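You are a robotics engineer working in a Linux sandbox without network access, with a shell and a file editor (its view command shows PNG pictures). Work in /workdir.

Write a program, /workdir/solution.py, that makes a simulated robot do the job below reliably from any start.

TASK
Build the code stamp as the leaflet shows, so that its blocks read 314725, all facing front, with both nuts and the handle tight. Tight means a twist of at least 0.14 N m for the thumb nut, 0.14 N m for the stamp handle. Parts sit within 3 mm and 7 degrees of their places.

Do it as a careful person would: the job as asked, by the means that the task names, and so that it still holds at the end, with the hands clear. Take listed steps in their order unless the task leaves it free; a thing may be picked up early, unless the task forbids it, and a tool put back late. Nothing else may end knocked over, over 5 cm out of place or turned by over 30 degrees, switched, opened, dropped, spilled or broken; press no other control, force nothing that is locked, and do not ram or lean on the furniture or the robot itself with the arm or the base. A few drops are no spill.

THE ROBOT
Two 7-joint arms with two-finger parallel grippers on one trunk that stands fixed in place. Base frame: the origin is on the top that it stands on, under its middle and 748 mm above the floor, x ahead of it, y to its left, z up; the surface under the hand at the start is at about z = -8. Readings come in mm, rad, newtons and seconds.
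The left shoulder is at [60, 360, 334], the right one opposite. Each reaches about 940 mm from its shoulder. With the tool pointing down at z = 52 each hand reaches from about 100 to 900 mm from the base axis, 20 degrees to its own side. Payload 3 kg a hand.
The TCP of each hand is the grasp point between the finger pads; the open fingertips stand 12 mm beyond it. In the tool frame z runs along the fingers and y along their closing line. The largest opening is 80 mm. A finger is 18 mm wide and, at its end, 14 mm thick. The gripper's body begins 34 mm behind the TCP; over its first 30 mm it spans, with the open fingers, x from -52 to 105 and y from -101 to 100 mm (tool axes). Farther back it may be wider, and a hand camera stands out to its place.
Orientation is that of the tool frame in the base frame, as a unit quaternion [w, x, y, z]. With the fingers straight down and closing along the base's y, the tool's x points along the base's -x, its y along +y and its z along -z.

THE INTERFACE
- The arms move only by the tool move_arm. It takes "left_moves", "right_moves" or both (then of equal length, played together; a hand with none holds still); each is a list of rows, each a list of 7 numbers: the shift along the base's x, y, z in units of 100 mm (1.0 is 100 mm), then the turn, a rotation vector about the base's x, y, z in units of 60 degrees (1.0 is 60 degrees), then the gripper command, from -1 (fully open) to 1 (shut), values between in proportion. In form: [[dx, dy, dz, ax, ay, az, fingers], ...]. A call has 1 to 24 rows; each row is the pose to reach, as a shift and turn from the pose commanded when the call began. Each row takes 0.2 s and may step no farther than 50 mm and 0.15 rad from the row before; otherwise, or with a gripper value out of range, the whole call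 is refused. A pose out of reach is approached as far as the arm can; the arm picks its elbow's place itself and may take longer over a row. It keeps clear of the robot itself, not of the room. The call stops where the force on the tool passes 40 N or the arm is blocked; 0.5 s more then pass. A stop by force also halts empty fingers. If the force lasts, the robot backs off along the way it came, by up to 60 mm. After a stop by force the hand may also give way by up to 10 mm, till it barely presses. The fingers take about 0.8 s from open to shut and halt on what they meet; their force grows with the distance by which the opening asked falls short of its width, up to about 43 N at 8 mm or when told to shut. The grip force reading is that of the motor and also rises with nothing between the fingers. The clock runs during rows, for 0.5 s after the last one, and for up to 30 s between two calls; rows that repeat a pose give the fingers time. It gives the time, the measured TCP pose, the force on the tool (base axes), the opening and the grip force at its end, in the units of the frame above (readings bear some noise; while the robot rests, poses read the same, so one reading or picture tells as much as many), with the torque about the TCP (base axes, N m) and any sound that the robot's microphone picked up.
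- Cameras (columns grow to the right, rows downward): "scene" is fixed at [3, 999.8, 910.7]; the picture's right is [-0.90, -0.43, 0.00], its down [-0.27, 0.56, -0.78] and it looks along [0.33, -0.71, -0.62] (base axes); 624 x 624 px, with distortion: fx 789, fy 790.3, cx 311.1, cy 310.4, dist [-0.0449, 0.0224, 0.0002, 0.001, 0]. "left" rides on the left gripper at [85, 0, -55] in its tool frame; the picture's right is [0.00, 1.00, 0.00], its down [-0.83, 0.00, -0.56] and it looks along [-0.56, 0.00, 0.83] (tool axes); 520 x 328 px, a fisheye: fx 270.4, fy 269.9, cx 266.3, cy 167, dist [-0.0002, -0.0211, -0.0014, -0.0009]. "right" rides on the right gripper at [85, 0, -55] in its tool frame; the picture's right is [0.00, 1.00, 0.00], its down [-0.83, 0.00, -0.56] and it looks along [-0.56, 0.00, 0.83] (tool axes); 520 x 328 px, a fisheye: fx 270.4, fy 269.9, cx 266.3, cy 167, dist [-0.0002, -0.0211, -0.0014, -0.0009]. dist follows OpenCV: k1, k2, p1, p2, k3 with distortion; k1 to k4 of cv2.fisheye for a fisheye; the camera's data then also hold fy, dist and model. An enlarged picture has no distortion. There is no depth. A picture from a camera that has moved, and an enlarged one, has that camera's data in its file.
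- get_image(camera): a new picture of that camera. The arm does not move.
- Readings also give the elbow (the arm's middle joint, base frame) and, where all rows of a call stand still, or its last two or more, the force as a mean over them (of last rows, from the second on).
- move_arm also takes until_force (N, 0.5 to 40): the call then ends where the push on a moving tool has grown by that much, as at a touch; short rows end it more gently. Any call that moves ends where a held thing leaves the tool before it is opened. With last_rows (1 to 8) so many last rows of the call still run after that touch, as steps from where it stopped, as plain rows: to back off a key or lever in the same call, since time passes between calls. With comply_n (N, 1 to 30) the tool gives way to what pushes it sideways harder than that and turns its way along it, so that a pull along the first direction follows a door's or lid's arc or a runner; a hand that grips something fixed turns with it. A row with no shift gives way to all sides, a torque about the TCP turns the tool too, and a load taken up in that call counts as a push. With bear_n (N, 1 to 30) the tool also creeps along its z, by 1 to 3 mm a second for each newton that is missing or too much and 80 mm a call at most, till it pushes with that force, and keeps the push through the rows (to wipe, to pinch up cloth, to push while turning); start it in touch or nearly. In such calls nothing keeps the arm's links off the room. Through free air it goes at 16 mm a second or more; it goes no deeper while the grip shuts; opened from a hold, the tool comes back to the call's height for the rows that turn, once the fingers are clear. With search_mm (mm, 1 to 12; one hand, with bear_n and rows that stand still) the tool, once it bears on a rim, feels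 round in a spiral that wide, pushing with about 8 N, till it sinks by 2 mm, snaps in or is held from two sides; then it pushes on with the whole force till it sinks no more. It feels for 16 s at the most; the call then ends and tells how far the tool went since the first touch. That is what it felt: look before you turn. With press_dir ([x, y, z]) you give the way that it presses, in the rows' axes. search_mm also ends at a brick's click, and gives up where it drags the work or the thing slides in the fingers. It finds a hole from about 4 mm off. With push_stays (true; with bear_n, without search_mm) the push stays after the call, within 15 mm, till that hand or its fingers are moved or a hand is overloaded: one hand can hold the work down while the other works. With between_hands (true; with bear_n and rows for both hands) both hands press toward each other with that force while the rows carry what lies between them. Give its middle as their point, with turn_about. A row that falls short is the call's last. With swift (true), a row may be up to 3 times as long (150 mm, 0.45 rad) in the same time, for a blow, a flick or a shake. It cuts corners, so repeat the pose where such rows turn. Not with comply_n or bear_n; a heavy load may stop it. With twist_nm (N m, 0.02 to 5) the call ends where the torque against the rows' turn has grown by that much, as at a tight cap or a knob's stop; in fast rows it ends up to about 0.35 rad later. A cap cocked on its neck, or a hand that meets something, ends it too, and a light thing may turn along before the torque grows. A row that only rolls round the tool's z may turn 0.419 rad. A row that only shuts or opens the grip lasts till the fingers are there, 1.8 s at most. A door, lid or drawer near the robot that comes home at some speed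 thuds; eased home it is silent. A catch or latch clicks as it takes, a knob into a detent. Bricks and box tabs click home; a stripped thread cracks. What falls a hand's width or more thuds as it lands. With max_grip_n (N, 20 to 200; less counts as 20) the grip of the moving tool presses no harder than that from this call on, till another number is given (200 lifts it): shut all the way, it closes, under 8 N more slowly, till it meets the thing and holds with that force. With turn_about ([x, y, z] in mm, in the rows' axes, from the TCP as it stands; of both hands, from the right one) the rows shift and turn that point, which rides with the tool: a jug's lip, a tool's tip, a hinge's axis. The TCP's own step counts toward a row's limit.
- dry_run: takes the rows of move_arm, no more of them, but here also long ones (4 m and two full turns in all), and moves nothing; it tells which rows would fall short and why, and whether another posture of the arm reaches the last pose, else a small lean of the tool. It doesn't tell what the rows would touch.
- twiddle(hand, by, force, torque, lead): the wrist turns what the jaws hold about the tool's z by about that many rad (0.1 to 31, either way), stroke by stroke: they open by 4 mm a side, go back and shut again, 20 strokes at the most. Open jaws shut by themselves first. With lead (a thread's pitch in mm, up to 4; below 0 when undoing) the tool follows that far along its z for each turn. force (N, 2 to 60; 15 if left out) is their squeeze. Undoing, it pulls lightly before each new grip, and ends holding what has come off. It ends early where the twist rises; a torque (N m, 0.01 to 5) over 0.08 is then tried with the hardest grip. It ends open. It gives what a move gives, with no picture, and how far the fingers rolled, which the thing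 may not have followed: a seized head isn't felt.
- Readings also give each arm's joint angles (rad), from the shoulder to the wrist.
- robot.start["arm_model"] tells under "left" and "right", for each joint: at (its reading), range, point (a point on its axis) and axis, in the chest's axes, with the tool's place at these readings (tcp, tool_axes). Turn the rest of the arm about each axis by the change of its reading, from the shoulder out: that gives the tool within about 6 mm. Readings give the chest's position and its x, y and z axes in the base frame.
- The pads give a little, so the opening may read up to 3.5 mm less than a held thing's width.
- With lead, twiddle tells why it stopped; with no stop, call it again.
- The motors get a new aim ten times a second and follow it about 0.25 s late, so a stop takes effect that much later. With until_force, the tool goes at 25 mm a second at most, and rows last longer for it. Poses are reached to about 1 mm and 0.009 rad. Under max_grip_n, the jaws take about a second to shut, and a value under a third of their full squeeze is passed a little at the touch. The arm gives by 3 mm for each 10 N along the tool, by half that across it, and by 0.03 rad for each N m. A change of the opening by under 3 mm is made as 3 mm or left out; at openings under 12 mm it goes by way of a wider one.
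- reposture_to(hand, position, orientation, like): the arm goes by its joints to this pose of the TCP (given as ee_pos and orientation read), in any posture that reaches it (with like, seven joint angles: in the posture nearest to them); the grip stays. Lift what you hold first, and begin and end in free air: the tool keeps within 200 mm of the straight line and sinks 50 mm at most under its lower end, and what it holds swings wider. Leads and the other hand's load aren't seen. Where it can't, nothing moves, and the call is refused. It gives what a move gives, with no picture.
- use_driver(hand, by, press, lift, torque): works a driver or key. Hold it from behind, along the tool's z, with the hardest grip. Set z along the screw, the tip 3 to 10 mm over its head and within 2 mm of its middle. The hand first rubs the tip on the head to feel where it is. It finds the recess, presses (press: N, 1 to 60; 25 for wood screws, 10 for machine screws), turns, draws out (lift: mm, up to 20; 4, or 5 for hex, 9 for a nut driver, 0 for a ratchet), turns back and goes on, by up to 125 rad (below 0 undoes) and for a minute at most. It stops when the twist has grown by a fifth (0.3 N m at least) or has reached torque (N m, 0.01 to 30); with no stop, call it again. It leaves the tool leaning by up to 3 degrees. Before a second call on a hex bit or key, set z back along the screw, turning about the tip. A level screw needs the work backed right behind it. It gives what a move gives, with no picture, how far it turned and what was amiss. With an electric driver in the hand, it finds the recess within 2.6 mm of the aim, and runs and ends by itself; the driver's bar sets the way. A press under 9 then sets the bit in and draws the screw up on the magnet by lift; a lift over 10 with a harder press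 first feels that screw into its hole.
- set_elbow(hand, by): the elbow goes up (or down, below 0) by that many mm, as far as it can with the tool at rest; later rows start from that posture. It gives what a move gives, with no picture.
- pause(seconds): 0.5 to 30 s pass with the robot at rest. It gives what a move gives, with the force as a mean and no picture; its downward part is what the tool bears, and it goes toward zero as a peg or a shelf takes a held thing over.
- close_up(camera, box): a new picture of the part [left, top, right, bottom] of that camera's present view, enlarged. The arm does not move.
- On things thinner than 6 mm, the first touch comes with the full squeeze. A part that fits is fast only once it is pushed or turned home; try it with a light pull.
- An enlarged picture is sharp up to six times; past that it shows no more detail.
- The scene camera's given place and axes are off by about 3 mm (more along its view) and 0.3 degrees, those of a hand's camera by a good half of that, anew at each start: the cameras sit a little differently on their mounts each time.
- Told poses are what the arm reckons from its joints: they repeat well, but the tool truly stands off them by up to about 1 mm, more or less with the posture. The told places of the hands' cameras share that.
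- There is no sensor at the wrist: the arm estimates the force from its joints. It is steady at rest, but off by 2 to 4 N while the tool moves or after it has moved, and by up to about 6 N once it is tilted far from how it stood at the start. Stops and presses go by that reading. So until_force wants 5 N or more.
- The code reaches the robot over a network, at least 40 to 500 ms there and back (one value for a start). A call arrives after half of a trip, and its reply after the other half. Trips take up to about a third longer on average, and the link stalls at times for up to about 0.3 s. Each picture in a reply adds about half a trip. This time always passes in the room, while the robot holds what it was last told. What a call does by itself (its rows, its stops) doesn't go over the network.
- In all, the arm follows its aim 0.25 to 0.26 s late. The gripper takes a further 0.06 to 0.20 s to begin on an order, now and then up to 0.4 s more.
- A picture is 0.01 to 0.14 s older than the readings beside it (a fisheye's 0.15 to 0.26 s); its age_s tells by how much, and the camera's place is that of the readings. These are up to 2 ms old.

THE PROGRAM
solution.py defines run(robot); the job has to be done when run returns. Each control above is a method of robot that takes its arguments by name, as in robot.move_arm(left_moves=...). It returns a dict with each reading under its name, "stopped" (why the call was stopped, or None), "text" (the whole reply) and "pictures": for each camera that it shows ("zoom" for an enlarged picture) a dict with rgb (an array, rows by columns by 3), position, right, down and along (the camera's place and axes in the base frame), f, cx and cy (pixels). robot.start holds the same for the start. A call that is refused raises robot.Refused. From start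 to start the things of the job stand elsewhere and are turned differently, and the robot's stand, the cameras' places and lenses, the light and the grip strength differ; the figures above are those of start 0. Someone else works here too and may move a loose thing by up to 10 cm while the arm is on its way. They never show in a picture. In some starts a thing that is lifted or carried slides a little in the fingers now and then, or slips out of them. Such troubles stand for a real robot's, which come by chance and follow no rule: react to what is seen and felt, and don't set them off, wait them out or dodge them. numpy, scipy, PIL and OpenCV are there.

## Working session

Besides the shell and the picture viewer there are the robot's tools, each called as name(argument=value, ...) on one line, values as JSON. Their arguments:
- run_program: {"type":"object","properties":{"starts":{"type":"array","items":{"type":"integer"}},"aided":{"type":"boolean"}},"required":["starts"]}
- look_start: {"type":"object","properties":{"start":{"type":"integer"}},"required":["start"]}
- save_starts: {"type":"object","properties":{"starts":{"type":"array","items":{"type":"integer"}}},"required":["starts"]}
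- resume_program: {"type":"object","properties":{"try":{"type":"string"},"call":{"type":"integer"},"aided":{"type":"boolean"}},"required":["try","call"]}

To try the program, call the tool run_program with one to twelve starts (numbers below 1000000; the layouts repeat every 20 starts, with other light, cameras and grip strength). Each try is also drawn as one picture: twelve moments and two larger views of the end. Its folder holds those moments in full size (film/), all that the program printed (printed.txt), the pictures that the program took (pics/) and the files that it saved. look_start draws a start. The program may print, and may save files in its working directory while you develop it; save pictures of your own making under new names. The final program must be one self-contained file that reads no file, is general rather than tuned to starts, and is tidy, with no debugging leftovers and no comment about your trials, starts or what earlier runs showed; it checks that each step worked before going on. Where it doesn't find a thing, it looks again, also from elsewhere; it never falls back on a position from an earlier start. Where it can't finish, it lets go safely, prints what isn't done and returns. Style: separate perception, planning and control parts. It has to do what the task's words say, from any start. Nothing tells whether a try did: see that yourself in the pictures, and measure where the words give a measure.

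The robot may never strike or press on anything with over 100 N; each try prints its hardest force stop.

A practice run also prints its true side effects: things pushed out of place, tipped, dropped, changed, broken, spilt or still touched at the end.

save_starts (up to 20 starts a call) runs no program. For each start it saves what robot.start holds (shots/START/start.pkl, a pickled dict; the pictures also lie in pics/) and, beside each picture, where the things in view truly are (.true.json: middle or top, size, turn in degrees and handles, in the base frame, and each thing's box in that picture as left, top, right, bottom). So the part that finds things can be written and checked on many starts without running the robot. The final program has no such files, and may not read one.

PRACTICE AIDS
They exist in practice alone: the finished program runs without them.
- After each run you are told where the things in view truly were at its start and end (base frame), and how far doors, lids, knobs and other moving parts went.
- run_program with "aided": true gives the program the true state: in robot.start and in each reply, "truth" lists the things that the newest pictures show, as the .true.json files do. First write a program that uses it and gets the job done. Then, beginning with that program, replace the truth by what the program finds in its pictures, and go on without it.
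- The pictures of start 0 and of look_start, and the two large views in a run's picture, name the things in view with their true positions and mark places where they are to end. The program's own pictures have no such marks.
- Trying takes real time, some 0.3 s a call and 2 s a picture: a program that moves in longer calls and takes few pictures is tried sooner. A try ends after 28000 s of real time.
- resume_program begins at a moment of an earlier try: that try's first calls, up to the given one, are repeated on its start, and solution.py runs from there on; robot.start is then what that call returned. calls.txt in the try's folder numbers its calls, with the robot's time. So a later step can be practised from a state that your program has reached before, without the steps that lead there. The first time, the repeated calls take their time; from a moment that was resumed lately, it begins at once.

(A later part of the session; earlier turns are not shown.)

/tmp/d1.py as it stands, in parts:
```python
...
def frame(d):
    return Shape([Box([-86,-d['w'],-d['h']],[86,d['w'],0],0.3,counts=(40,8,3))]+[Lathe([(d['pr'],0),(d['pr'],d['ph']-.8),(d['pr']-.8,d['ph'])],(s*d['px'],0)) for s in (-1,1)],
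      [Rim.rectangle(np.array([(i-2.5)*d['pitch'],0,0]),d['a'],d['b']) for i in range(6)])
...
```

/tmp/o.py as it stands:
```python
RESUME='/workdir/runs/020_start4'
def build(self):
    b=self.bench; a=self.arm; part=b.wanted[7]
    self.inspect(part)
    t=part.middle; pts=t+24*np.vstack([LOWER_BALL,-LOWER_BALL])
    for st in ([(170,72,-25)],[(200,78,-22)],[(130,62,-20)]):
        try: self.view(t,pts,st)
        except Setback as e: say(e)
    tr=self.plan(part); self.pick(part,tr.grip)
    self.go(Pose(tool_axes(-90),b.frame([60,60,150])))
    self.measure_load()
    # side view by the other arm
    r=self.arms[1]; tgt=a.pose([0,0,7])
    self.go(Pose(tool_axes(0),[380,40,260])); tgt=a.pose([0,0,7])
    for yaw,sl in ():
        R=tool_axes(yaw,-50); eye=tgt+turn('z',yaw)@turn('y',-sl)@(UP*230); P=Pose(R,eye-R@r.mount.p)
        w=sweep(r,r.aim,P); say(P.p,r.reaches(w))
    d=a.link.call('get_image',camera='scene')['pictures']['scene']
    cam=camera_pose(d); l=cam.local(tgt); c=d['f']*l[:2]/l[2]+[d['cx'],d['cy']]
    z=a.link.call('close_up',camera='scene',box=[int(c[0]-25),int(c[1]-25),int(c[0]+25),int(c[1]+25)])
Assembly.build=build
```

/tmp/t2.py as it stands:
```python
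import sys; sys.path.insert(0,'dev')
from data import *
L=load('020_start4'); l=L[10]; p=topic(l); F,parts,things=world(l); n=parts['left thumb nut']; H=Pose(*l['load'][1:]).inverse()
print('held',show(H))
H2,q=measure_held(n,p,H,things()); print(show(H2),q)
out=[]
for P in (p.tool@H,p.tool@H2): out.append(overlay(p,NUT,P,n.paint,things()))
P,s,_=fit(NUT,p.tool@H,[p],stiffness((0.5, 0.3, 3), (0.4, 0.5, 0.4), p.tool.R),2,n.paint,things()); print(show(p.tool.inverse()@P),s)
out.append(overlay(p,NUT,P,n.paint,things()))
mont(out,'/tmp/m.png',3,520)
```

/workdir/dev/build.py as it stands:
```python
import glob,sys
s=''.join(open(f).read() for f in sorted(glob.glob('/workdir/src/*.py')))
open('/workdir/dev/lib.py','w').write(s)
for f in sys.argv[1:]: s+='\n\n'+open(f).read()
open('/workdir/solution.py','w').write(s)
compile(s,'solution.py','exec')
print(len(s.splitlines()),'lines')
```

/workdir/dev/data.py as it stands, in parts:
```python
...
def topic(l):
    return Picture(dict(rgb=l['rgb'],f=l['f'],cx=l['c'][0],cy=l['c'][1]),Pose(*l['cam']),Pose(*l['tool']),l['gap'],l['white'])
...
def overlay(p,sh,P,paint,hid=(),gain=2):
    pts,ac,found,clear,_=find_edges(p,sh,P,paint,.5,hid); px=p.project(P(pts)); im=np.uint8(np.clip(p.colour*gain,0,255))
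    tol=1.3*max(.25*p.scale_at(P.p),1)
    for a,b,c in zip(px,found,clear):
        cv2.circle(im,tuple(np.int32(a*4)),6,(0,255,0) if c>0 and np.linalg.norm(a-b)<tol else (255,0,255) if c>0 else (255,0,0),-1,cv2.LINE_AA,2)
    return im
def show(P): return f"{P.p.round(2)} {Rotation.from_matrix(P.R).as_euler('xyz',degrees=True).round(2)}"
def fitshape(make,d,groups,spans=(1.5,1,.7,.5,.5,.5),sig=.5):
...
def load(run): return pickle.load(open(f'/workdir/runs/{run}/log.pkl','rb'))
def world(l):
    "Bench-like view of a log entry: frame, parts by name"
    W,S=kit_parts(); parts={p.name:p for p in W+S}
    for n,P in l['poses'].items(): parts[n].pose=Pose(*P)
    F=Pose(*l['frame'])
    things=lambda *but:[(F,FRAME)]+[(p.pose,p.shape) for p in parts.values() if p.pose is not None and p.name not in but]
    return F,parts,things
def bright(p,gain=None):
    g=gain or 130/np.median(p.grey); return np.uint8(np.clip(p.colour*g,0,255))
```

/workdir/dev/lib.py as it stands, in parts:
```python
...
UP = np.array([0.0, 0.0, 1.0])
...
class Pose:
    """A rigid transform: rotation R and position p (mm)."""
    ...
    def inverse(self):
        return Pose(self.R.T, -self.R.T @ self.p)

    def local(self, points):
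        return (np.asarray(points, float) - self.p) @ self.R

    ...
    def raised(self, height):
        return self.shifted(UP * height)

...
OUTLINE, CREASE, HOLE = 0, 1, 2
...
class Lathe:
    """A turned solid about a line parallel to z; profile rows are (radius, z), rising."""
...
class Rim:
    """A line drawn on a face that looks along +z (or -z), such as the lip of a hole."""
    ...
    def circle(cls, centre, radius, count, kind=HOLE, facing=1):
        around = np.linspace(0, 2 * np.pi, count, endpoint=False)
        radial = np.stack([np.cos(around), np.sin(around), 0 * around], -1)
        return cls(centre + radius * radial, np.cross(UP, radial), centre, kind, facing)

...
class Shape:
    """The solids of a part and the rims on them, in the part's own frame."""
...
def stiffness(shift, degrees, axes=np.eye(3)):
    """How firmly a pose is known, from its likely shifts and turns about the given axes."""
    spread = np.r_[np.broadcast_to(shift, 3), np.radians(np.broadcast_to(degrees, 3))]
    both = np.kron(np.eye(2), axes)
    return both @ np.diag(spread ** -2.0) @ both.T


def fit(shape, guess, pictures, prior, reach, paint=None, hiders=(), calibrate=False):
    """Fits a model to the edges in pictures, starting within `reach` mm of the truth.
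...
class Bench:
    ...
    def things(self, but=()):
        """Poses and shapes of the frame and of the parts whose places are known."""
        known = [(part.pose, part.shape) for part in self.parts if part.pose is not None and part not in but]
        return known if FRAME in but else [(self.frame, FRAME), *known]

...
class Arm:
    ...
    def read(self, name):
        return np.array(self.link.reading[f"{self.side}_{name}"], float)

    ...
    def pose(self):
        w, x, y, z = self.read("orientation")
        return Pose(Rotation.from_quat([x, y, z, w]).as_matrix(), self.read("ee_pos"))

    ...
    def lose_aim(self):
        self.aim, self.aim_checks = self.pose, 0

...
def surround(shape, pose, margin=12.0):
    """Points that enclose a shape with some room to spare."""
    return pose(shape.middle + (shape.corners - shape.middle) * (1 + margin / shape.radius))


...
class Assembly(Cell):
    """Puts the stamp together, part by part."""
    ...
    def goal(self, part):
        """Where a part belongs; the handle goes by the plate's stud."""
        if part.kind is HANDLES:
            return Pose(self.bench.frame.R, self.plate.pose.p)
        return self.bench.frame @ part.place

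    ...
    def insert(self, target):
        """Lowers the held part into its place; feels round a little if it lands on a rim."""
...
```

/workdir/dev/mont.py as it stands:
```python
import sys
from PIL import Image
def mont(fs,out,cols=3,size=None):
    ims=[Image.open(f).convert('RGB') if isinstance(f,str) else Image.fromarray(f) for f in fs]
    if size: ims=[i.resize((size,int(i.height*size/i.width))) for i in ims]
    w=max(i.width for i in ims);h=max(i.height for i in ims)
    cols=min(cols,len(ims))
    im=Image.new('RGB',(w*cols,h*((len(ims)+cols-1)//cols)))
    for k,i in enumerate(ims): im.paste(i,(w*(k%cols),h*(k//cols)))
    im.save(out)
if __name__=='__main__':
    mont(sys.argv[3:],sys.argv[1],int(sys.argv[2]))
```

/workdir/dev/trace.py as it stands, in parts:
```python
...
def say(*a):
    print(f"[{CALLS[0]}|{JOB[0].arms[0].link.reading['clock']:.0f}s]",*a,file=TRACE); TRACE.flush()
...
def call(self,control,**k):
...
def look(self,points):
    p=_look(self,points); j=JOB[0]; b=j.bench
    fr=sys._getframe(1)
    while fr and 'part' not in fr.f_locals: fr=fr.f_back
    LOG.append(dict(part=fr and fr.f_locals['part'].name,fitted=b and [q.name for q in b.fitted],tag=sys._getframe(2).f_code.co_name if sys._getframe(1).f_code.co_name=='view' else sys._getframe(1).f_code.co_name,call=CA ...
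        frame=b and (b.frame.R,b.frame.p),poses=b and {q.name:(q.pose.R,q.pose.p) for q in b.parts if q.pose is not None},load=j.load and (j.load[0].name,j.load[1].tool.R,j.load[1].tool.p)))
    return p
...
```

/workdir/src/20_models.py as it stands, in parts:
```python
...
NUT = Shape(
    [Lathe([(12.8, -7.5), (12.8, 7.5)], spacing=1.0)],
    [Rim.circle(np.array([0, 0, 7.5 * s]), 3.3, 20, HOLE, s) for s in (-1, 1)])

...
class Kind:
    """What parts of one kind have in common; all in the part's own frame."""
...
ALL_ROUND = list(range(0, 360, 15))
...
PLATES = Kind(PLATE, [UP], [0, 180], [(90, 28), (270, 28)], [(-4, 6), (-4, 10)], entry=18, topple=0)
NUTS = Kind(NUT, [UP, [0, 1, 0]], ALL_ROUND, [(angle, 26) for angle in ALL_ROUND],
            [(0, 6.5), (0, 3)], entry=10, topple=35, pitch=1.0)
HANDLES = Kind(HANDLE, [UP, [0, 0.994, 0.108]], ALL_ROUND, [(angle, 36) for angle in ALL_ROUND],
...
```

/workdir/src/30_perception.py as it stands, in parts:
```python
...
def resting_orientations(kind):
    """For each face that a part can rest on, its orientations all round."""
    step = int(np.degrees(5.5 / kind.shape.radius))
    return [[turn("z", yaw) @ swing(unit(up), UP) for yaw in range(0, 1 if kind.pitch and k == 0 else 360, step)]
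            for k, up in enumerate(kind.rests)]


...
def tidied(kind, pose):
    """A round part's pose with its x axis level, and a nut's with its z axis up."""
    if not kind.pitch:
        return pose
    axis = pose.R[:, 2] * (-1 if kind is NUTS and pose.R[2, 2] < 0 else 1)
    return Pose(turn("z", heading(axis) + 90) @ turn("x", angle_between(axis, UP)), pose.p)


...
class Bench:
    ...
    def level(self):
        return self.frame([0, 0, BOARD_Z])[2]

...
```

View /tmp/m.png

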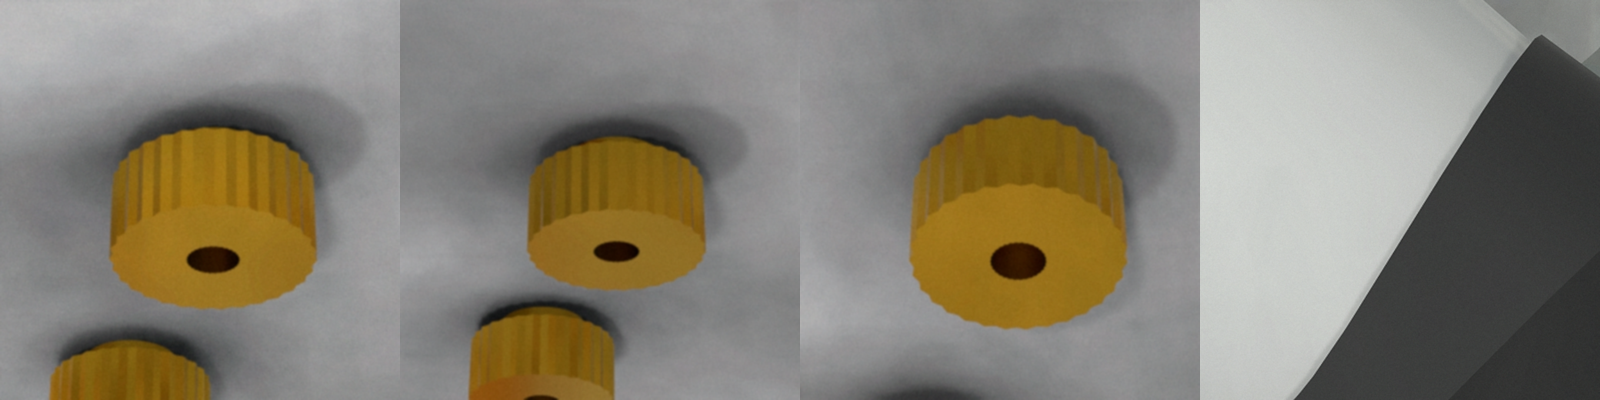

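```bash
cd /workdir && python3 - <<'E'
import sys,glob; sys.path.insert(0,'dev')
from data import *
L=load('021_start4'); F,parts,things=world(L[2]); n=parts['left thumb nut']
def make(d): return Shape([Lathe([(d['rc'],d['z0']),(d['rc'],d['zd']),(d['r'],d['zd']+.01),(d['r'],7.5)],spacing=.8)],[Rim.circle(np.array([0,0,7.5]),d['h'],20,HOLE,1)])
d=dict(rc=9,z0=-7.5,zd=-4.4,r=12.8,h=3.3)
pics=[topic(l) for l in L[:6]]
g=[[n.pose,pics,n.paint,stiffness(2,(.02,.02,1)),[]],[F@Pose(p=[220,-42,-11.5]),pics[2:4],n.paint,stiffness(2,(.02,.02,1)),[]]]
d=fitshape(make,d,g,spans=(2,1.5,1,.7,.5,.5))
for x in g: print(show(F.inverse()@x[0]))
out=[]
for p in pics[2:5]:
    im=overlay(p,make(d),g[0][0],n.paint); im2=overlay(p,make(d),g[1][0],n.paint) if len(out)<2 else im
    im[380:]=im2[380:]; out.append(im)
mont(out,'/tmp/m.png',3,520)
E
grep -l . shots/*/pics/*.true.json | head -0; python3 - <<'E'
import json,glob
for s in range(20):
    seen=set()
    for f in glob.glob(f'/workdir/shots/{s}/pics/*.true.json'):
        j=json.load(open(f)); j=j if isinstance(j,list) else j.get('things',j)
        for t in j:
            if 'nut' in t['name']: seen.add(str({k:v for k,v in t.items() if k in('centre','size','yaw','tilt','up')}))
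    if s in (0,2,6,12,17,19): print(s,seen)
E
```

```text
{'rc': 7.97, 'z0': -7.25, 'zd': -3.47, 'r': 12.96, 'h': 3.3} med 0.73
[159.39 -42.17 -11.73] [ -0.    -0.07 -79.24]
[218.8  -42.74 -11.43] [ 0.   -0.   -0.08]
0 {"{'centre': [242.0, -136.0, 12.0], 'size': [26.0, 26.0, 15.0], 'yaw': -101.0, 'tilt': 0}", "{'centre': [254.0, -77.0, 12.0], 'size': [26.0, 26.0, 15.0], 'yaw': -101.0, 'tilt': 0}"}
2 {"{'centre': [258.0, -228.0, 10.0], 'size': [26.0, 26.0, 15.0], 'yaw': -92.0, 'tilt': 0}"}
6 {"{'centre': [259.0, -225.0, 15.0], 'size': [26.0, 26.0, 15.0], 'yaw': 26.0, 'tilt': 0}", "{'centre': [255.0, -179.0, 15.0], 'size': [26.0, 26.0, 15.0], 'yaw': -90.0, 'tilt': 0}"}
12 {"{'centre': [257.0, -253.0, 17.0], 'size': [26.0, 26.0, 15.0], 'yaw': -85.0, 'tilt': 0}", "{'centre': [270.0, -318.0, 17.0], 'size': [26.0, 26.0, 15.0], 'yaw': 121.0, 'tilt': 0}"}
17 {"{'centre': [293.0, -158.0, 18.0], 'size': [26.0, 26.0, 15.0], 'yaw': -83.0, 'tilt': 0}", "{'centre': [306.0, -201.0, 18.0], 'size': [26.0, 26.0, 15.0], 'yaw': -175.0, 'tilt': 0}"}
19 {"{'centre': [260.0, -230.0, 15.0], 'size': [26.0, 26.0, 15.0], 'yaw': -98.0, 'tilt': 0}", "{'centre': [266.0, -311.0, 15.0], 'size': [26.0, 26.0, 15.0], 'yaw': -95.0, 'tilt': 0}"}
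```

View /tmp/m.png

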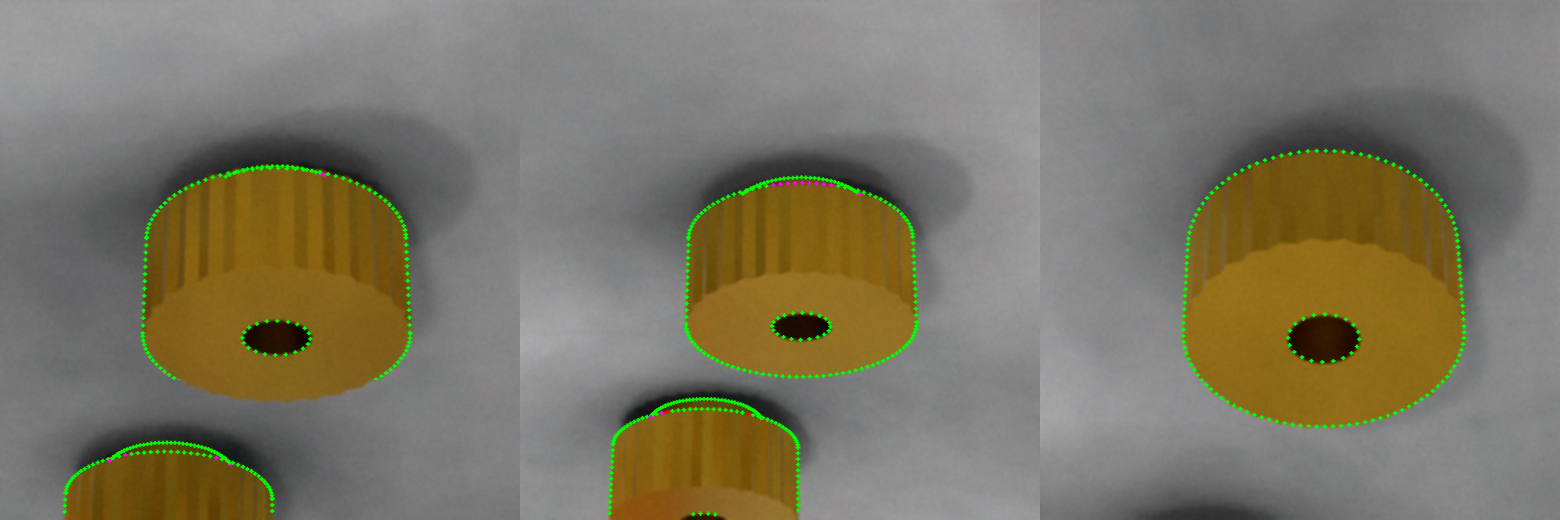

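```bash
cd /workdir && python3 - <<'E'
s=open('/workdir/src/20_models.py').read()
s=s.replace('''    [Lathe([(12.8, -7.5), (12.8, 7.5)], spacing=1.0)],
    [Rim.circle(np.array([0, 0, 7.5 * s]), 3.3, 20, HOLE, s) for s in (-1, 1)])''','''    [Lathe([(8, -7.5), (8, -3.5), (12.9, -3.49), (12.9, 7.5)], spacing=1.0)],
    [Rim.circle(np.array([0, 0, 7.5 * s]), 3.3, 32, HOLE, s) for s in (-1, 1)])''')
s=s.replace('''NUTS = Kind(NUT, [UP, [0, 1, 0]], ALL_ROUND, [(angle, 26) for angle in ALL_ROUND],
            [(0, 6.5), (0, 3)], entry=10, topple=35, pitch=1.0)''','''NUTS = Kind(NUT, [UP, [0, 1, 0], -UP], ALL_ROUND, [(angle, 26) for angle in ALL_ROUND],
            [(2, 4.5), (2, 8), (-1, 8)], entry=10, topple=26, pitch=1.0)''')
open('/workdir/src/20_models.py','w').write(s)
s=open('/workdir/src/30_perception.py').read()
s=s.replace('''    """A round part's pose with its x axis level, and a nut's with its z axis up."""''','''    """A round part's pose with its x axis level."""''')
s=s.replace('''    axis = pose.R[:, 2] * (-1 if kind is NUTS and pose.R[2, 2] < 0 else 1)
''','''    axis = pose.R[:, 2]
''')
s=s.replace('''for yaw in range(0, 1 if kind.pitch and k == 0 else 360, step)]
            for k, up in enumerate(kind.rests)]''','''for yaw in range(0, 1 if kind.pitch and not up[1] else 360, step)]
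            for up in kind.rests]''')
open('/workdir/src/30_perception.py','w').write(s)
E
echo "STOP='right thumb nut'; RESUME='/workdir/runs/020_start4'; MAXSET=0" > /tmp/o.py; python3 dev/build.py dev/trace.py /tmp/o.py; python3 /tmp/t2.py
```

```text
1836 lines
held [-0.23  0.01  6.96] [179.84   0.   -89.84]
[-0.05 -0.13  6.81] [179.69  -0.08 -89.83] 0.7575298233612163
[-0.03 -0.13  6.8 ] [179.68  -0.08 -89.83] 0.7635135135135135
```

resume_program(try="020_start4", call=298)

```text
start 4: the program ran to its end; ended at 480 s after 19 calls; force stops 0; side effects: none; picture: runs/022_start4/film.png
truly, at the start (base frame, mm): number one block middle [272.0, 182.0, 25.0], turned -85.0 degrees; number two block middle [198.0, 226.0, 25.0], turned -85.0 degrees; number three block middle [280.0, 82.0, 25.0], turned -85.0 degrees; number four block middle [206.0, 126.0, 25.0], turned -85.0 degrees; number five block middle [268.0, 232.0, 25.0], turned -85.0 degrees; number seven block middle [211.0, 76.0, 25.0], turned -85.0 degrees; back plate middle [343.0, -294.0, 29.0], turned -85.0 degrees; thumb nut middle [247.0, -232.0, 17.0], turned -85.0 degrees; thumb nut middle [252.0, -292.0, 17.0], turned -85.0 degrees; stamp handle middle [258.0, -366.0, 45.0], turned -85.0 degrees; leaflet middle [573.0, -52.0, 130.0], turned -85.0 degrees; number zero block middle [276.0, 132.0, 25.0], turned -85.0 degrees
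truly, at the end (base frame, mm): back plate middle [274.0, -70.0, 53.0], turned -85.0 degrees; thumb nut middle [259.0, -206.0, 17.0], turned -59.0 degrees; thumb nut middle [252.0, -292.0, 17.0], turned -85.0 degrees; stamp handle middle [258.0, -366.0, 45.0], turned -85.0 degrees; stamp frame middle [274.0, -69.0, 38.0], turned -85.0 degrees; stamp kit board middle [303.0, -66.0, 11.0], turned -85.0 degrees; number zero block middle [276.0, 132.0, 25.0], turned -85.0 degrees; leaflet middle [573.0, -52.0, 130.0], turned -85.0 degrees; number six block middle [202.0, 176.0, 25.0], turned -85.0 degrees
left thumb nut: the left arm was stopped: stopped in row 7 (left hand): the held thing left the tool; the commanded pose is now the measured one
dev stop
```

```bash
cd /workdir && cut -c1-200 runs/022_start4/trace.txt; echo "STOP='right thumb nut'; RESUME='/workdir/runs/020_start4'; MAXSET=1" > /tmp/o.py; python3 dev/build.py dev/trace.py /tmp/o.py
```

```text
[299|455s] ===== left thumb nut
[307|463s]   measure#1 left thumb nut [159.1 -42.2 -11. ][-0.1  0.  42.8] q0.91 0.8s
[309|463s]  plan left final=True cost0.7 w26 pick-147.0,[0. 0. 0.] place-100.0,[ 0.  0. -0.] target[-74.    0.   30.5][ 0.  0. 90.] 0.5s
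[313|470s]   remeasure#2 [159.4 -42.6 -11.3][ 0.3 -0.2 42.8] d[-0.3 -0.4 -0.3] q0.97 0.1s
[317|480s] move_arm {} stopped in row 7 (left hand): the held thing left the tool; the commanded pose is now the measured one  [92.4 -4.4 76.3][179.8   0.2 131.5] 0.0
[317|480s] SETBACK the left arm was stopped: stopped in row 7 (left hand): the held thing left the tool; the commanded pose is now the measured one
1836 lines
```

resume_program(try="020_start4", call=298)

```text
start 4: the program ran to its end; ended at 745 s after 58 calls; force stops 0; side effects: none; picture: runs/023_start4/film.png
truly, at the start (base frame, mm): number one block middle [272.0, 182.0, 25.0], turned -85.0 degrees; number two block middle [198.0, 226.0, 25.0], turned -85.0 degrees; number three block middle [280.0, 82.0, 25.0], turned -85.0 degrees; number four block middle [206.0, 126.0, 25.0], turned -85.0 degrees; number five block middle [268.0, 232.0, 25.0], turned -85.0 degrees; number seven block middle [211.0, 76.0, 25.0], turned -85.0 degrees; back plate middle [343.0, -294.0, 29.0], turned -85.0 degrees; thumb nut middle [247.0, -232.0, 17.0], turned -85.0 degrees; thumb nut middle [252.0, -292.0, 17.0], turned -85.0 degrees; stamp handle middle [258.0, -366.0, 45.0], turned -85.0 degrees; leaflet middle [573.0, -52.0, 130.0], turned -85.0 degrees; number zero block middle [276.0, 132.0, 25.0], turned -85.0 degrees
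truly, at the end (base frame, mm): number one block middle [270.0, -39.0, 27.0], turned -85.0 degrees; number two block middle [276.0, -99.0, 27.0], turned -85.0 degrees; number three block middle [269.0, -20.0, 27.0], turned -86.0 degrees; number four block middle [272.0, -59.0, 27.0], turned -84.0 degrees; number five block middle [277.0, -119.0, 27.0], turned -85.0 degrees; number seven block middle [274.0, -79.0, 27.0], turned -85.0 degrees; back plate middle [323.0, -37.0, 64.0], turned -38.0 degrees; thumb nut middle [267.0, 5.0, 56.0], turned -67.0 degrees; thumb nut middle [252.0, -292.0, 17.0], turned -85.0 degrees; stamp handle middle [258.0, -366.0, 45.0], turned -85.0 degrees; stamp frame middle [273.0, -69.0, 38.0], turned -85.0 degrees; stamp kit board middle [303.0, -66.0, 11.0], turned -85.0 degrees; number zero block middle [276.0, 132.0, 25.0], turned -85.0 degrees; leaflet middle [573.0, -52.0, 130.0], turned -85.0 degrees; returns basket middle [326.0, 437.0, 30.0], turned -85.0 degrees; red t-shirt middle [316.0, 445.0, 34.0], its own corners (two of the hem, then the upper outer ends) [[248.0, 446.0, 3.0], [310.0, 444.0, 3.0], [358.0, 358.0, 4.0], [254.0, 502.0, 2.0]], the middle of its top edge [420.0, 430.0, 3.0], 19% lying open
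left thumb nut: it isn't seen in its place
left thumb nut: the left camera can't get a view
dev stop
```

```bash
cd /workdir && cut -c1-500 runs/023_start4/trace.txt
```

```text
[299|455s] ===== left thumb nut
[307|463s]   measure#1 left thumb nut [159.2 -42.3 -11.3][-0.1  0.  15.9] q0.93 0.7s
[309|463s]  plan left final=True cost0.7 w26 pick-144.0,[0. 0. 0.] place-100.0,[ 0.  0. -0.] target[-74.    0.   30.5][ 0.  0. 60.] 0.5s
[313|470s]   remeasure#2 [159.2 -42.5 -11.3][ 0.3 -0.  15.9] d[-0.2  0.  -0. ] q0.98 0.1s
[319|482s]  measure_seat #3 [-0.3 -0.4  0.1][ 0.  -0.  -0.3] 0.3s
[322|486s]   measure_held#4 d[-0.  -0.3  0.4][ 0.3 -0.  -0. ] q0.75 gap25.1 0.6s
[324|491s]  feel short 8.9 [-0.2  0.2  8.9] F[ 0.4 -1.7  1.5] gap25.1 gf28.7 0.0s
[325|554s] twiddle {'hand': 'left', 'by': 25, 'force': 20, 'torque': 0.22, 'lead': 1.0} None ['fingers rolled: 19.199', 'strokes: 7'] [-74.7   0.1  42. ][179.8  -0.6 -35.3] 39.4
[326|615s] twiddle {'hand': 'left', 'by': 25, 'force': 20, 'torque': 0.22, 'lead': 1.0} None ['fingers rolled: 15.708', 'strokes: 6'] [-75.3  -0.1  39.8][179.5  -0.1 -35.9] 39.4
[327|676s] twiddle {'hand': 'left', 'by': 25, 'force': 20, 'torque': 0.22, 'lead': 1.0} None ['fingers rolled: 15.533', 'strokes: 6'] [-74.4  -0.5  38.9][179.9  -0.  -26.4] 39.7
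[328|735s] twiddle {'hand': 'left', 'by': 25, 'force': 20, 'torque': 0.22, 'lead': 1.0} None ['fingers rolled: 10.472', 'strokes: 6'] [-75.7  -0.2  42.7][-180.     0.   -27.8] 58.6
[332|740s]   remeasure#5 [-73.7  -1.1  35.4][   1.2   -0.2 -132.8] d[-0.6 -1.9 -0.6] q0.17 0.1s
[332|740s] SETBACK it isn't seen in its place
[333|740s]   dry row 3, 4, 5, 6, 7 (row 3: joint 7 at its end (1 is at the shoulder); short by 7.0 
[334|740s]   dry row 3, 4, 5, 6, 7, 8 (row 3: joint 7 at its end (1 is at the shoulder); short by 7
[335|740s]   dry row 3, 4, 5, 6, 7, 8 (row 3: joint 7 at its end (1 is at the shoulder); short by 6
[336|740s]   dry row 3, 4, 5, 6 (row 3: joint 7 at its end (1 is at the shoulder); short by 9.0 mm 
[337|740s]   dry row 3, 4, 5, 6, 7, 8 (row 3: joint 7 at its end (1 is at the shoulder); short by 6
[338|740s]   dry row 3, 4, 5, 6, 7, 8 (row 3: joint 7 at its end (1 is at the shoulder); short by 5
[339|740s]   dry row 3, 4, 5 (row 3: joint 7 at its end (1 is at the shoulder); short by 13.0 mm an
[340|740s]   dry row 3, 4, 5, 6, 7, 8 (row 3: joint 7 at its end (1 is at the shoulder); short by 5
[341|740s]   dry row 3, 4 (row 3: joint 7 at its end (1 is at the shoulder); short by 19.0 mm and 0
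[342|740s]   dry row 3, 4, 5, 6, 7 (row 3: joint 7 at its end (1 is at the shoulder); short by 10.0
[343|740s]   dry row 3, 4, 5, 6, 7, 8 (row 3: joint 7 at its end (1 is at the shoulder); short by 1
[344|740s]   dry row 3, 4, 5, 6, 7, 8 (row 3: joint 7 at its end (1 is at the shoulder); short by 8
[345|740s]   dry row 3, 4, 5, 6 (row 3: joint 7 at its end (1 is at the shoulder); short by 12.0 mm
[346|740s]   dry row 3, 4, 5, 6, 7, 8 (row 3: joint 7 at its end (1 is at the shoulder); short by 8
[347|740s]   dry row 3, 4, 5, 6, 7, 8 (row 3: joint 7 at its end (1 is at the shoulder); short by 7
[348|740s]   dry row 3, 4, 5 (row 3: joint 7 at its end (1 is at the shoulder); short by 16.0 mm an
[349|740s]   dry row 3, 4, 5, 6, 7, 8 (row 3: joint 7 at its end (1 is at the shoulder); short by 5
[350|740s]   dry row 3, 4 (row 3: joint 7 at its end (1 is at the shoulder); short by 18.0 mm and 0
[351|740s]   dry row 3, 4, 5, 6, 7 (row 3: joint 7 at its end (1 is at the shoulder); short by 15.0
[352|740s]   dry row 3, 4, 5, 6, 7, 8 (row 3: joint 7 at its end (1 is at the shoulder); short by 1
[353|740s]   dry row 3, 4, 5, 6, 7, 8 (row 3: joint 7 at its end (1 is at the shoulder); short by 1
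[354|740s]   dry row 3, 4, 5, 6 (row 3: joint 7 at its end (1 is at the shoulder); short by 17.0 mm
[355|740s]   dry row 3, 4, 5, 6, 7, 8 (row 3: joint 7 at its end (1 is at the shoulder); short by 1
[356|740s]   dry row 3, 4, 5, 6, 7, 8 (row 3: joint 7 at its end (1 is at the shoulder); short by 1
[356|740s] SETBACK the left camera can't get a view
```

View /workdir/runs/023_start4/film.png

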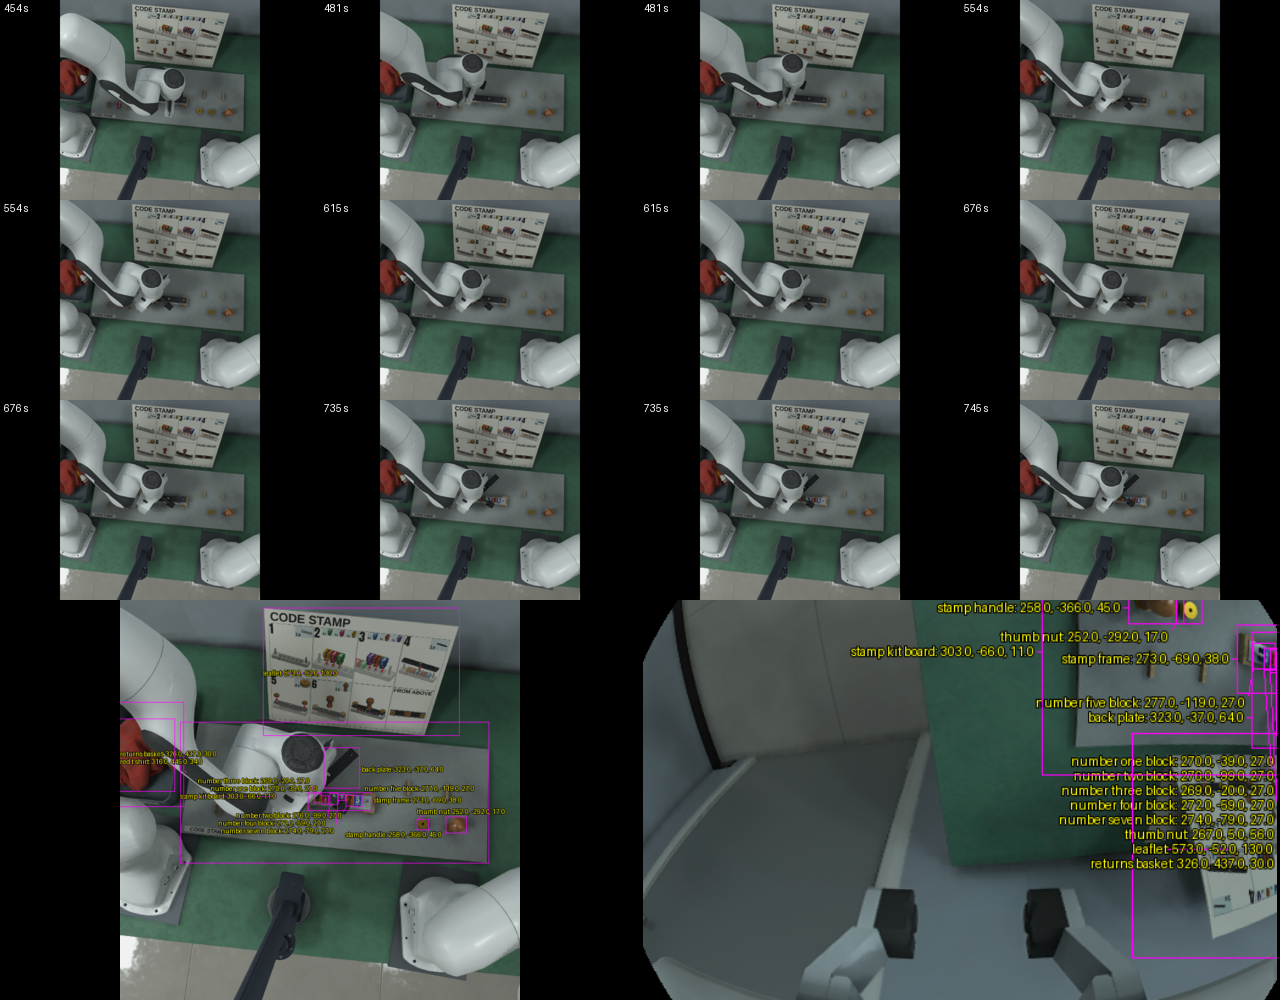

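```bash
cd /workdir && python3 - <<'E'
import sys,glob; sys.path.insert(0,'dev')
from data import *
L=load('023_start4'); out=[bright(topic(l)) for l in L[-2:]]
mont(out,'/tmp/m.png',2,420)
E
ls runs/023_start4/film
```

```text
00_454s.png
01_481s.png
02_481s.png
03_554s.png
04_554s.png
05_615s.png
06_615s.png
07_676s.png
08_676s.png
09_735s.png
10_735s.png
11_745s.png
```

View /tmp/m.png

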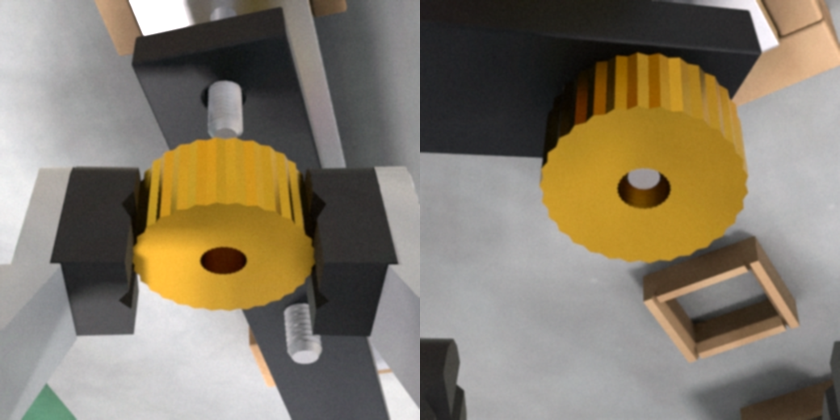

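```bash
cd /workdir
python3 - <<'E'
import pickle
s=pickle.load(open('/workdir/shots/4/start.pkl','rb'))
for side in ('left','right'):
    m=s['arm_model'][side]; print({k:(v[6] if k in('at','range','point','axis') else v) for k,v in m.items()})
E
cat > /tmp/o.py <<'E'
RESUME='/workdir/runs/020_start4'; MAXSET=1
def tighten(self):
    arm,(part,grip)=self.arm,self.load
    b=self.bench; T=arm.pose; P=T@grip.tool.inverse(); tot=0
    say('start',show(P),arm.read('joint angles'))
    for k in range(6):
        r=arm.link.call('twiddle',hand=arm.side,by=6.28,force=15,lead=1.5); arm.lose_aim()
        say('   ',{k:v for k,v in r.items() if not k.startswith(('left','right','chest','text','pict'))},arm.read('joint angles')[6],arm.force,arm.read('ft_torque'))
        P=P.raised(-1.3)
        pic=arm.look(surround(NUT,P))
        P,s,_=fit(NUT,Pose(b.frame.R,[*self.goal(part).p[:2],P.p[2]]),[pic],stiffness((.3,.3,3),.3),2.5,part.paint,b.things())
        say('nut',show(P),round(s,2))
        if b.frame.local(P.p)[2]<33: break
    raise SystemExit
Assembly.tighten=tighten
E
python3 dev/build.py dev/trace.py /tmp/o.py
```

```text
{'at': 0.35779, 'range': [-3.64774, 2.07694], 'point': [568.5, 170.0, 74.7], 'axis': [-0.0007, 0.0002, 1.0], 'slides': [False, False, False, False, False, False, False], 'tcp': [568.6, 169.9, -25.3], 'tool_axes': [[-1.0, 0.0009, -0.0007], [0.0009, 1.0, -0.0002], [0.0007, -0.0002, -1.0]]}
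{'at': 0.02443, 'range': [-3.64774, 2.07694], 'point': [579.6, -347.7, 98.8], 'axis': [0.0002, -0.0001, -1.0], 'slides': [False, False, False, False, False, False, False], 'tcp': [579.6, -347.7, -1.2], 'tool_axes': [[-1.0, 0.0, -0.0002], [0.0, 1.0, -0.0001], [0.0002, -0.0001, -1.0]]}
1850 lines
```

resume_program(try="020_start4", call=298)

```text
start 4: the program ran to its end; ended at 632 s after 41 calls; force stops 0; side effects: none; picture: runs/024_start4/film.png
truly, at the start (base frame, mm): number one block middle [272.0, 182.0, 25.0], turned -85.0 degrees; number two block middle [198.0, 226.0, 25.0], turned -85.0 degrees; number three block middle [280.0, 82.0, 25.0], turned -85.0 degrees; number four block middle [206.0, 126.0, 25.0], turned -85.0 degrees; number five block middle [268.0, 232.0, 25.0], turned -85.0 degrees; number seven block middle [211.0, 76.0, 25.0], turned -85.0 degrees; back plate middle [343.0, -294.0, 29.0], turned -85.0 degrees; thumb nut middle [247.0, -232.0, 17.0], turned -85.0 degrees; thumb nut middle [252.0, -292.0, 17.0], turned -85.0 degrees; stamp handle middle [258.0, -366.0, 45.0], turned -85.0 degrees; leaflet middle [573.0, -52.0, 130.0], turned -85.0 degrees; number zero block middle [276.0, 132.0, 25.0], turned -85.0 degrees
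truly, at the end (base frame, mm): back plate middle [274.0, -70.0, 53.0], turned -85.0 degrees; thumb nut middle [267.0, 5.0, 60.0], turned -39.0 degrees; thumb nut middle [252.0, -292.0, 17.0], turned -85.0 degrees; stamp handle middle [258.0, -366.0, 45.0], turned -85.0 degrees; stamp frame middle [273.0, -69.0, 38.0], turned -85.0 degrees; stamp kit board middle [303.0, -66.0, 11.0], turned -85.0 degrees; number zero block middle [276.0, 132.0, 25.0], turned -85.0 degrees; number six block middle [202.0, 176.0, 25.0], turned -85.0 degrees; leaflet middle [573.0, -52.0, 130.0], turned -85.0 degrees; returns basket middle [326.0, 437.0, 30.0], turned -85.0 degrees; red t-shirt middle [316.0, 445.0, 34.0], its own corners (two of the hem, then the upper outer ends) [[248.0, 446.0, 3.0], [310.0, 444.0, 3.0], [358.0, 358.0, 4.0], [254.0, 502.0, 2.0]], the middle of its top edge [420.0, 430.0, 3.0], 19% lying open
dev stop
```

```bash
cd /workdir && cut -c1-300 runs/024_start4/trace.txt
```

```text
[299|455s] ===== left thumb nut
[307|463s]   measure#1 left thumb nut [159.1 -42.2 -11.1][-0.1  0.  30.9] q0.92 0.8s
[309|463s]  plan left final=True cost0.7 w26 pick-144.0,[0. 0. 0.] place-100.0,[ 0.  0. -0.] target[-74.    0.   30.5][ 0.  0. 75.] 0.5s
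[313|470s]   remeasure#2 [159.4 -42.3 -11.5][ 0.2  0.  30.9] d[-0.1 -0.3 -0.5] q0.97 0.1s
[319|482s]  measure_seat #3 [-0.2 -0.4  0.2][ 0.  -0.  -0.3] 0.3s
[322|486s]   measure_held#4 d[ 0.3 -0.   0.1][0.3 0.1 0. ] q0.77 gap25.4 0.7s
[324|491s]  feel short 8.5 [-0.1 -0.   8.5] F[ 0.4 -1.   1.2] gap25.4 gf29.0 0.0s
[324|491s] start [-73.9  -0.   37. ][-0.1 -0.1 75.1] [ 0.009  0.354  0.878  2.63  -0.803  0.374 -0.124]
[325|510s] twiddle {'hand': 'left', 'by': 6.28, 'force': 15, 'lead': 1.5} None ['fingers rolled: 6.283', 'strokes: 3'] [-75.    0.3  43.5][-179.9   -0.7  -14.7] 39.4
[325|510s]     {'stopped': None, 'clock': 510.1, 'fingers rolled': 6.283, 'strokes': 3} -3.032 [-0.2 -1.2  2. ] [ 0.11 -0.04  0.02]
[327|511s] nut [-74.6  -0.1  36.3][-0.2 -0.3 -0. ] 0.91
[328|540s] twiddle {'hand': 'left', 'by': 6.28, 'force': 15, 'lead': 1.5} None ['fingers rolled: 6.283', 'strokes: 3'] [-75.1   0.1  42.5][180.   -0.5 -14.7] 39.4
[328|540s]     {'stopped': None, 'clock': 540.1, 'fingers rolled': 6.283, 'strokes': 3} -3.06 [ 0.1 -0.8  0.9] [ 0.11 -0.13 -0.03]
[330|541s] nut [-74.5  -0.1  35.3][-0.1 -0.3  0. ] 0.91
[331|570s] twiddle {'hand': 'left', 'by': 6.28, 'force': 15, 'lead': 1.5} None ['fingers rolled: 6.283', 'strokes: 3'] [-75.    0.   41.7][179.9  -0.3 -14.6] 39.4
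[331|570s]     {'stopped': None, 'clock': 570.1, 'fingers rolled': 6.283, 'strokes': 3} -3.07 [ 0.3 -0.7  0.8] [ 0.02 -0.21 -0.1 ]
[333|571s] nut [-74.7  -0.1  34.3][-0.2 -0.3  0. ] 0.94
[334|600s] twiddle {'hand': 'left', 'by': 6.28, 'force': 15, 'lead': 1.5} None ['fingers rolled: 6.283', 'strokes: 3'] [-75.1   0.2  40.7][179.6  -0.4 -14.6] 39.4
[334|600s]     {'stopped': None, 'clock': 600.1, 'fingers rolled': 6.283, 'strokes': 3} -3.074 [ 0.2 -1.   1.1] [ 0.19 -0.13  0.14]
[336|601s] nut [-74.4  -0.   33.3][-0.1 -0.3  0. ] 0.99
[337|630s] twiddle {'hand': 'left', 'by': 6.28, 'force': 15, 'lead': 1.5} None ['fingers rolled: 6.283', 'strokes: 3'] [-74.3   0.3  39. ][179.7   0.2 -14.5] 39.4
[337|630s]     {'stopped': None, 'clock': 630.2, 'fingers rolled': 6.283, 'strokes': 3} -3.074 [-0.3 -0.4  1.9] [ 0.16 -0.05  0.12]
[339|631s] nut [-74.1   0.   32.2][-0.2 -0.3 -0. ] 0.85
```

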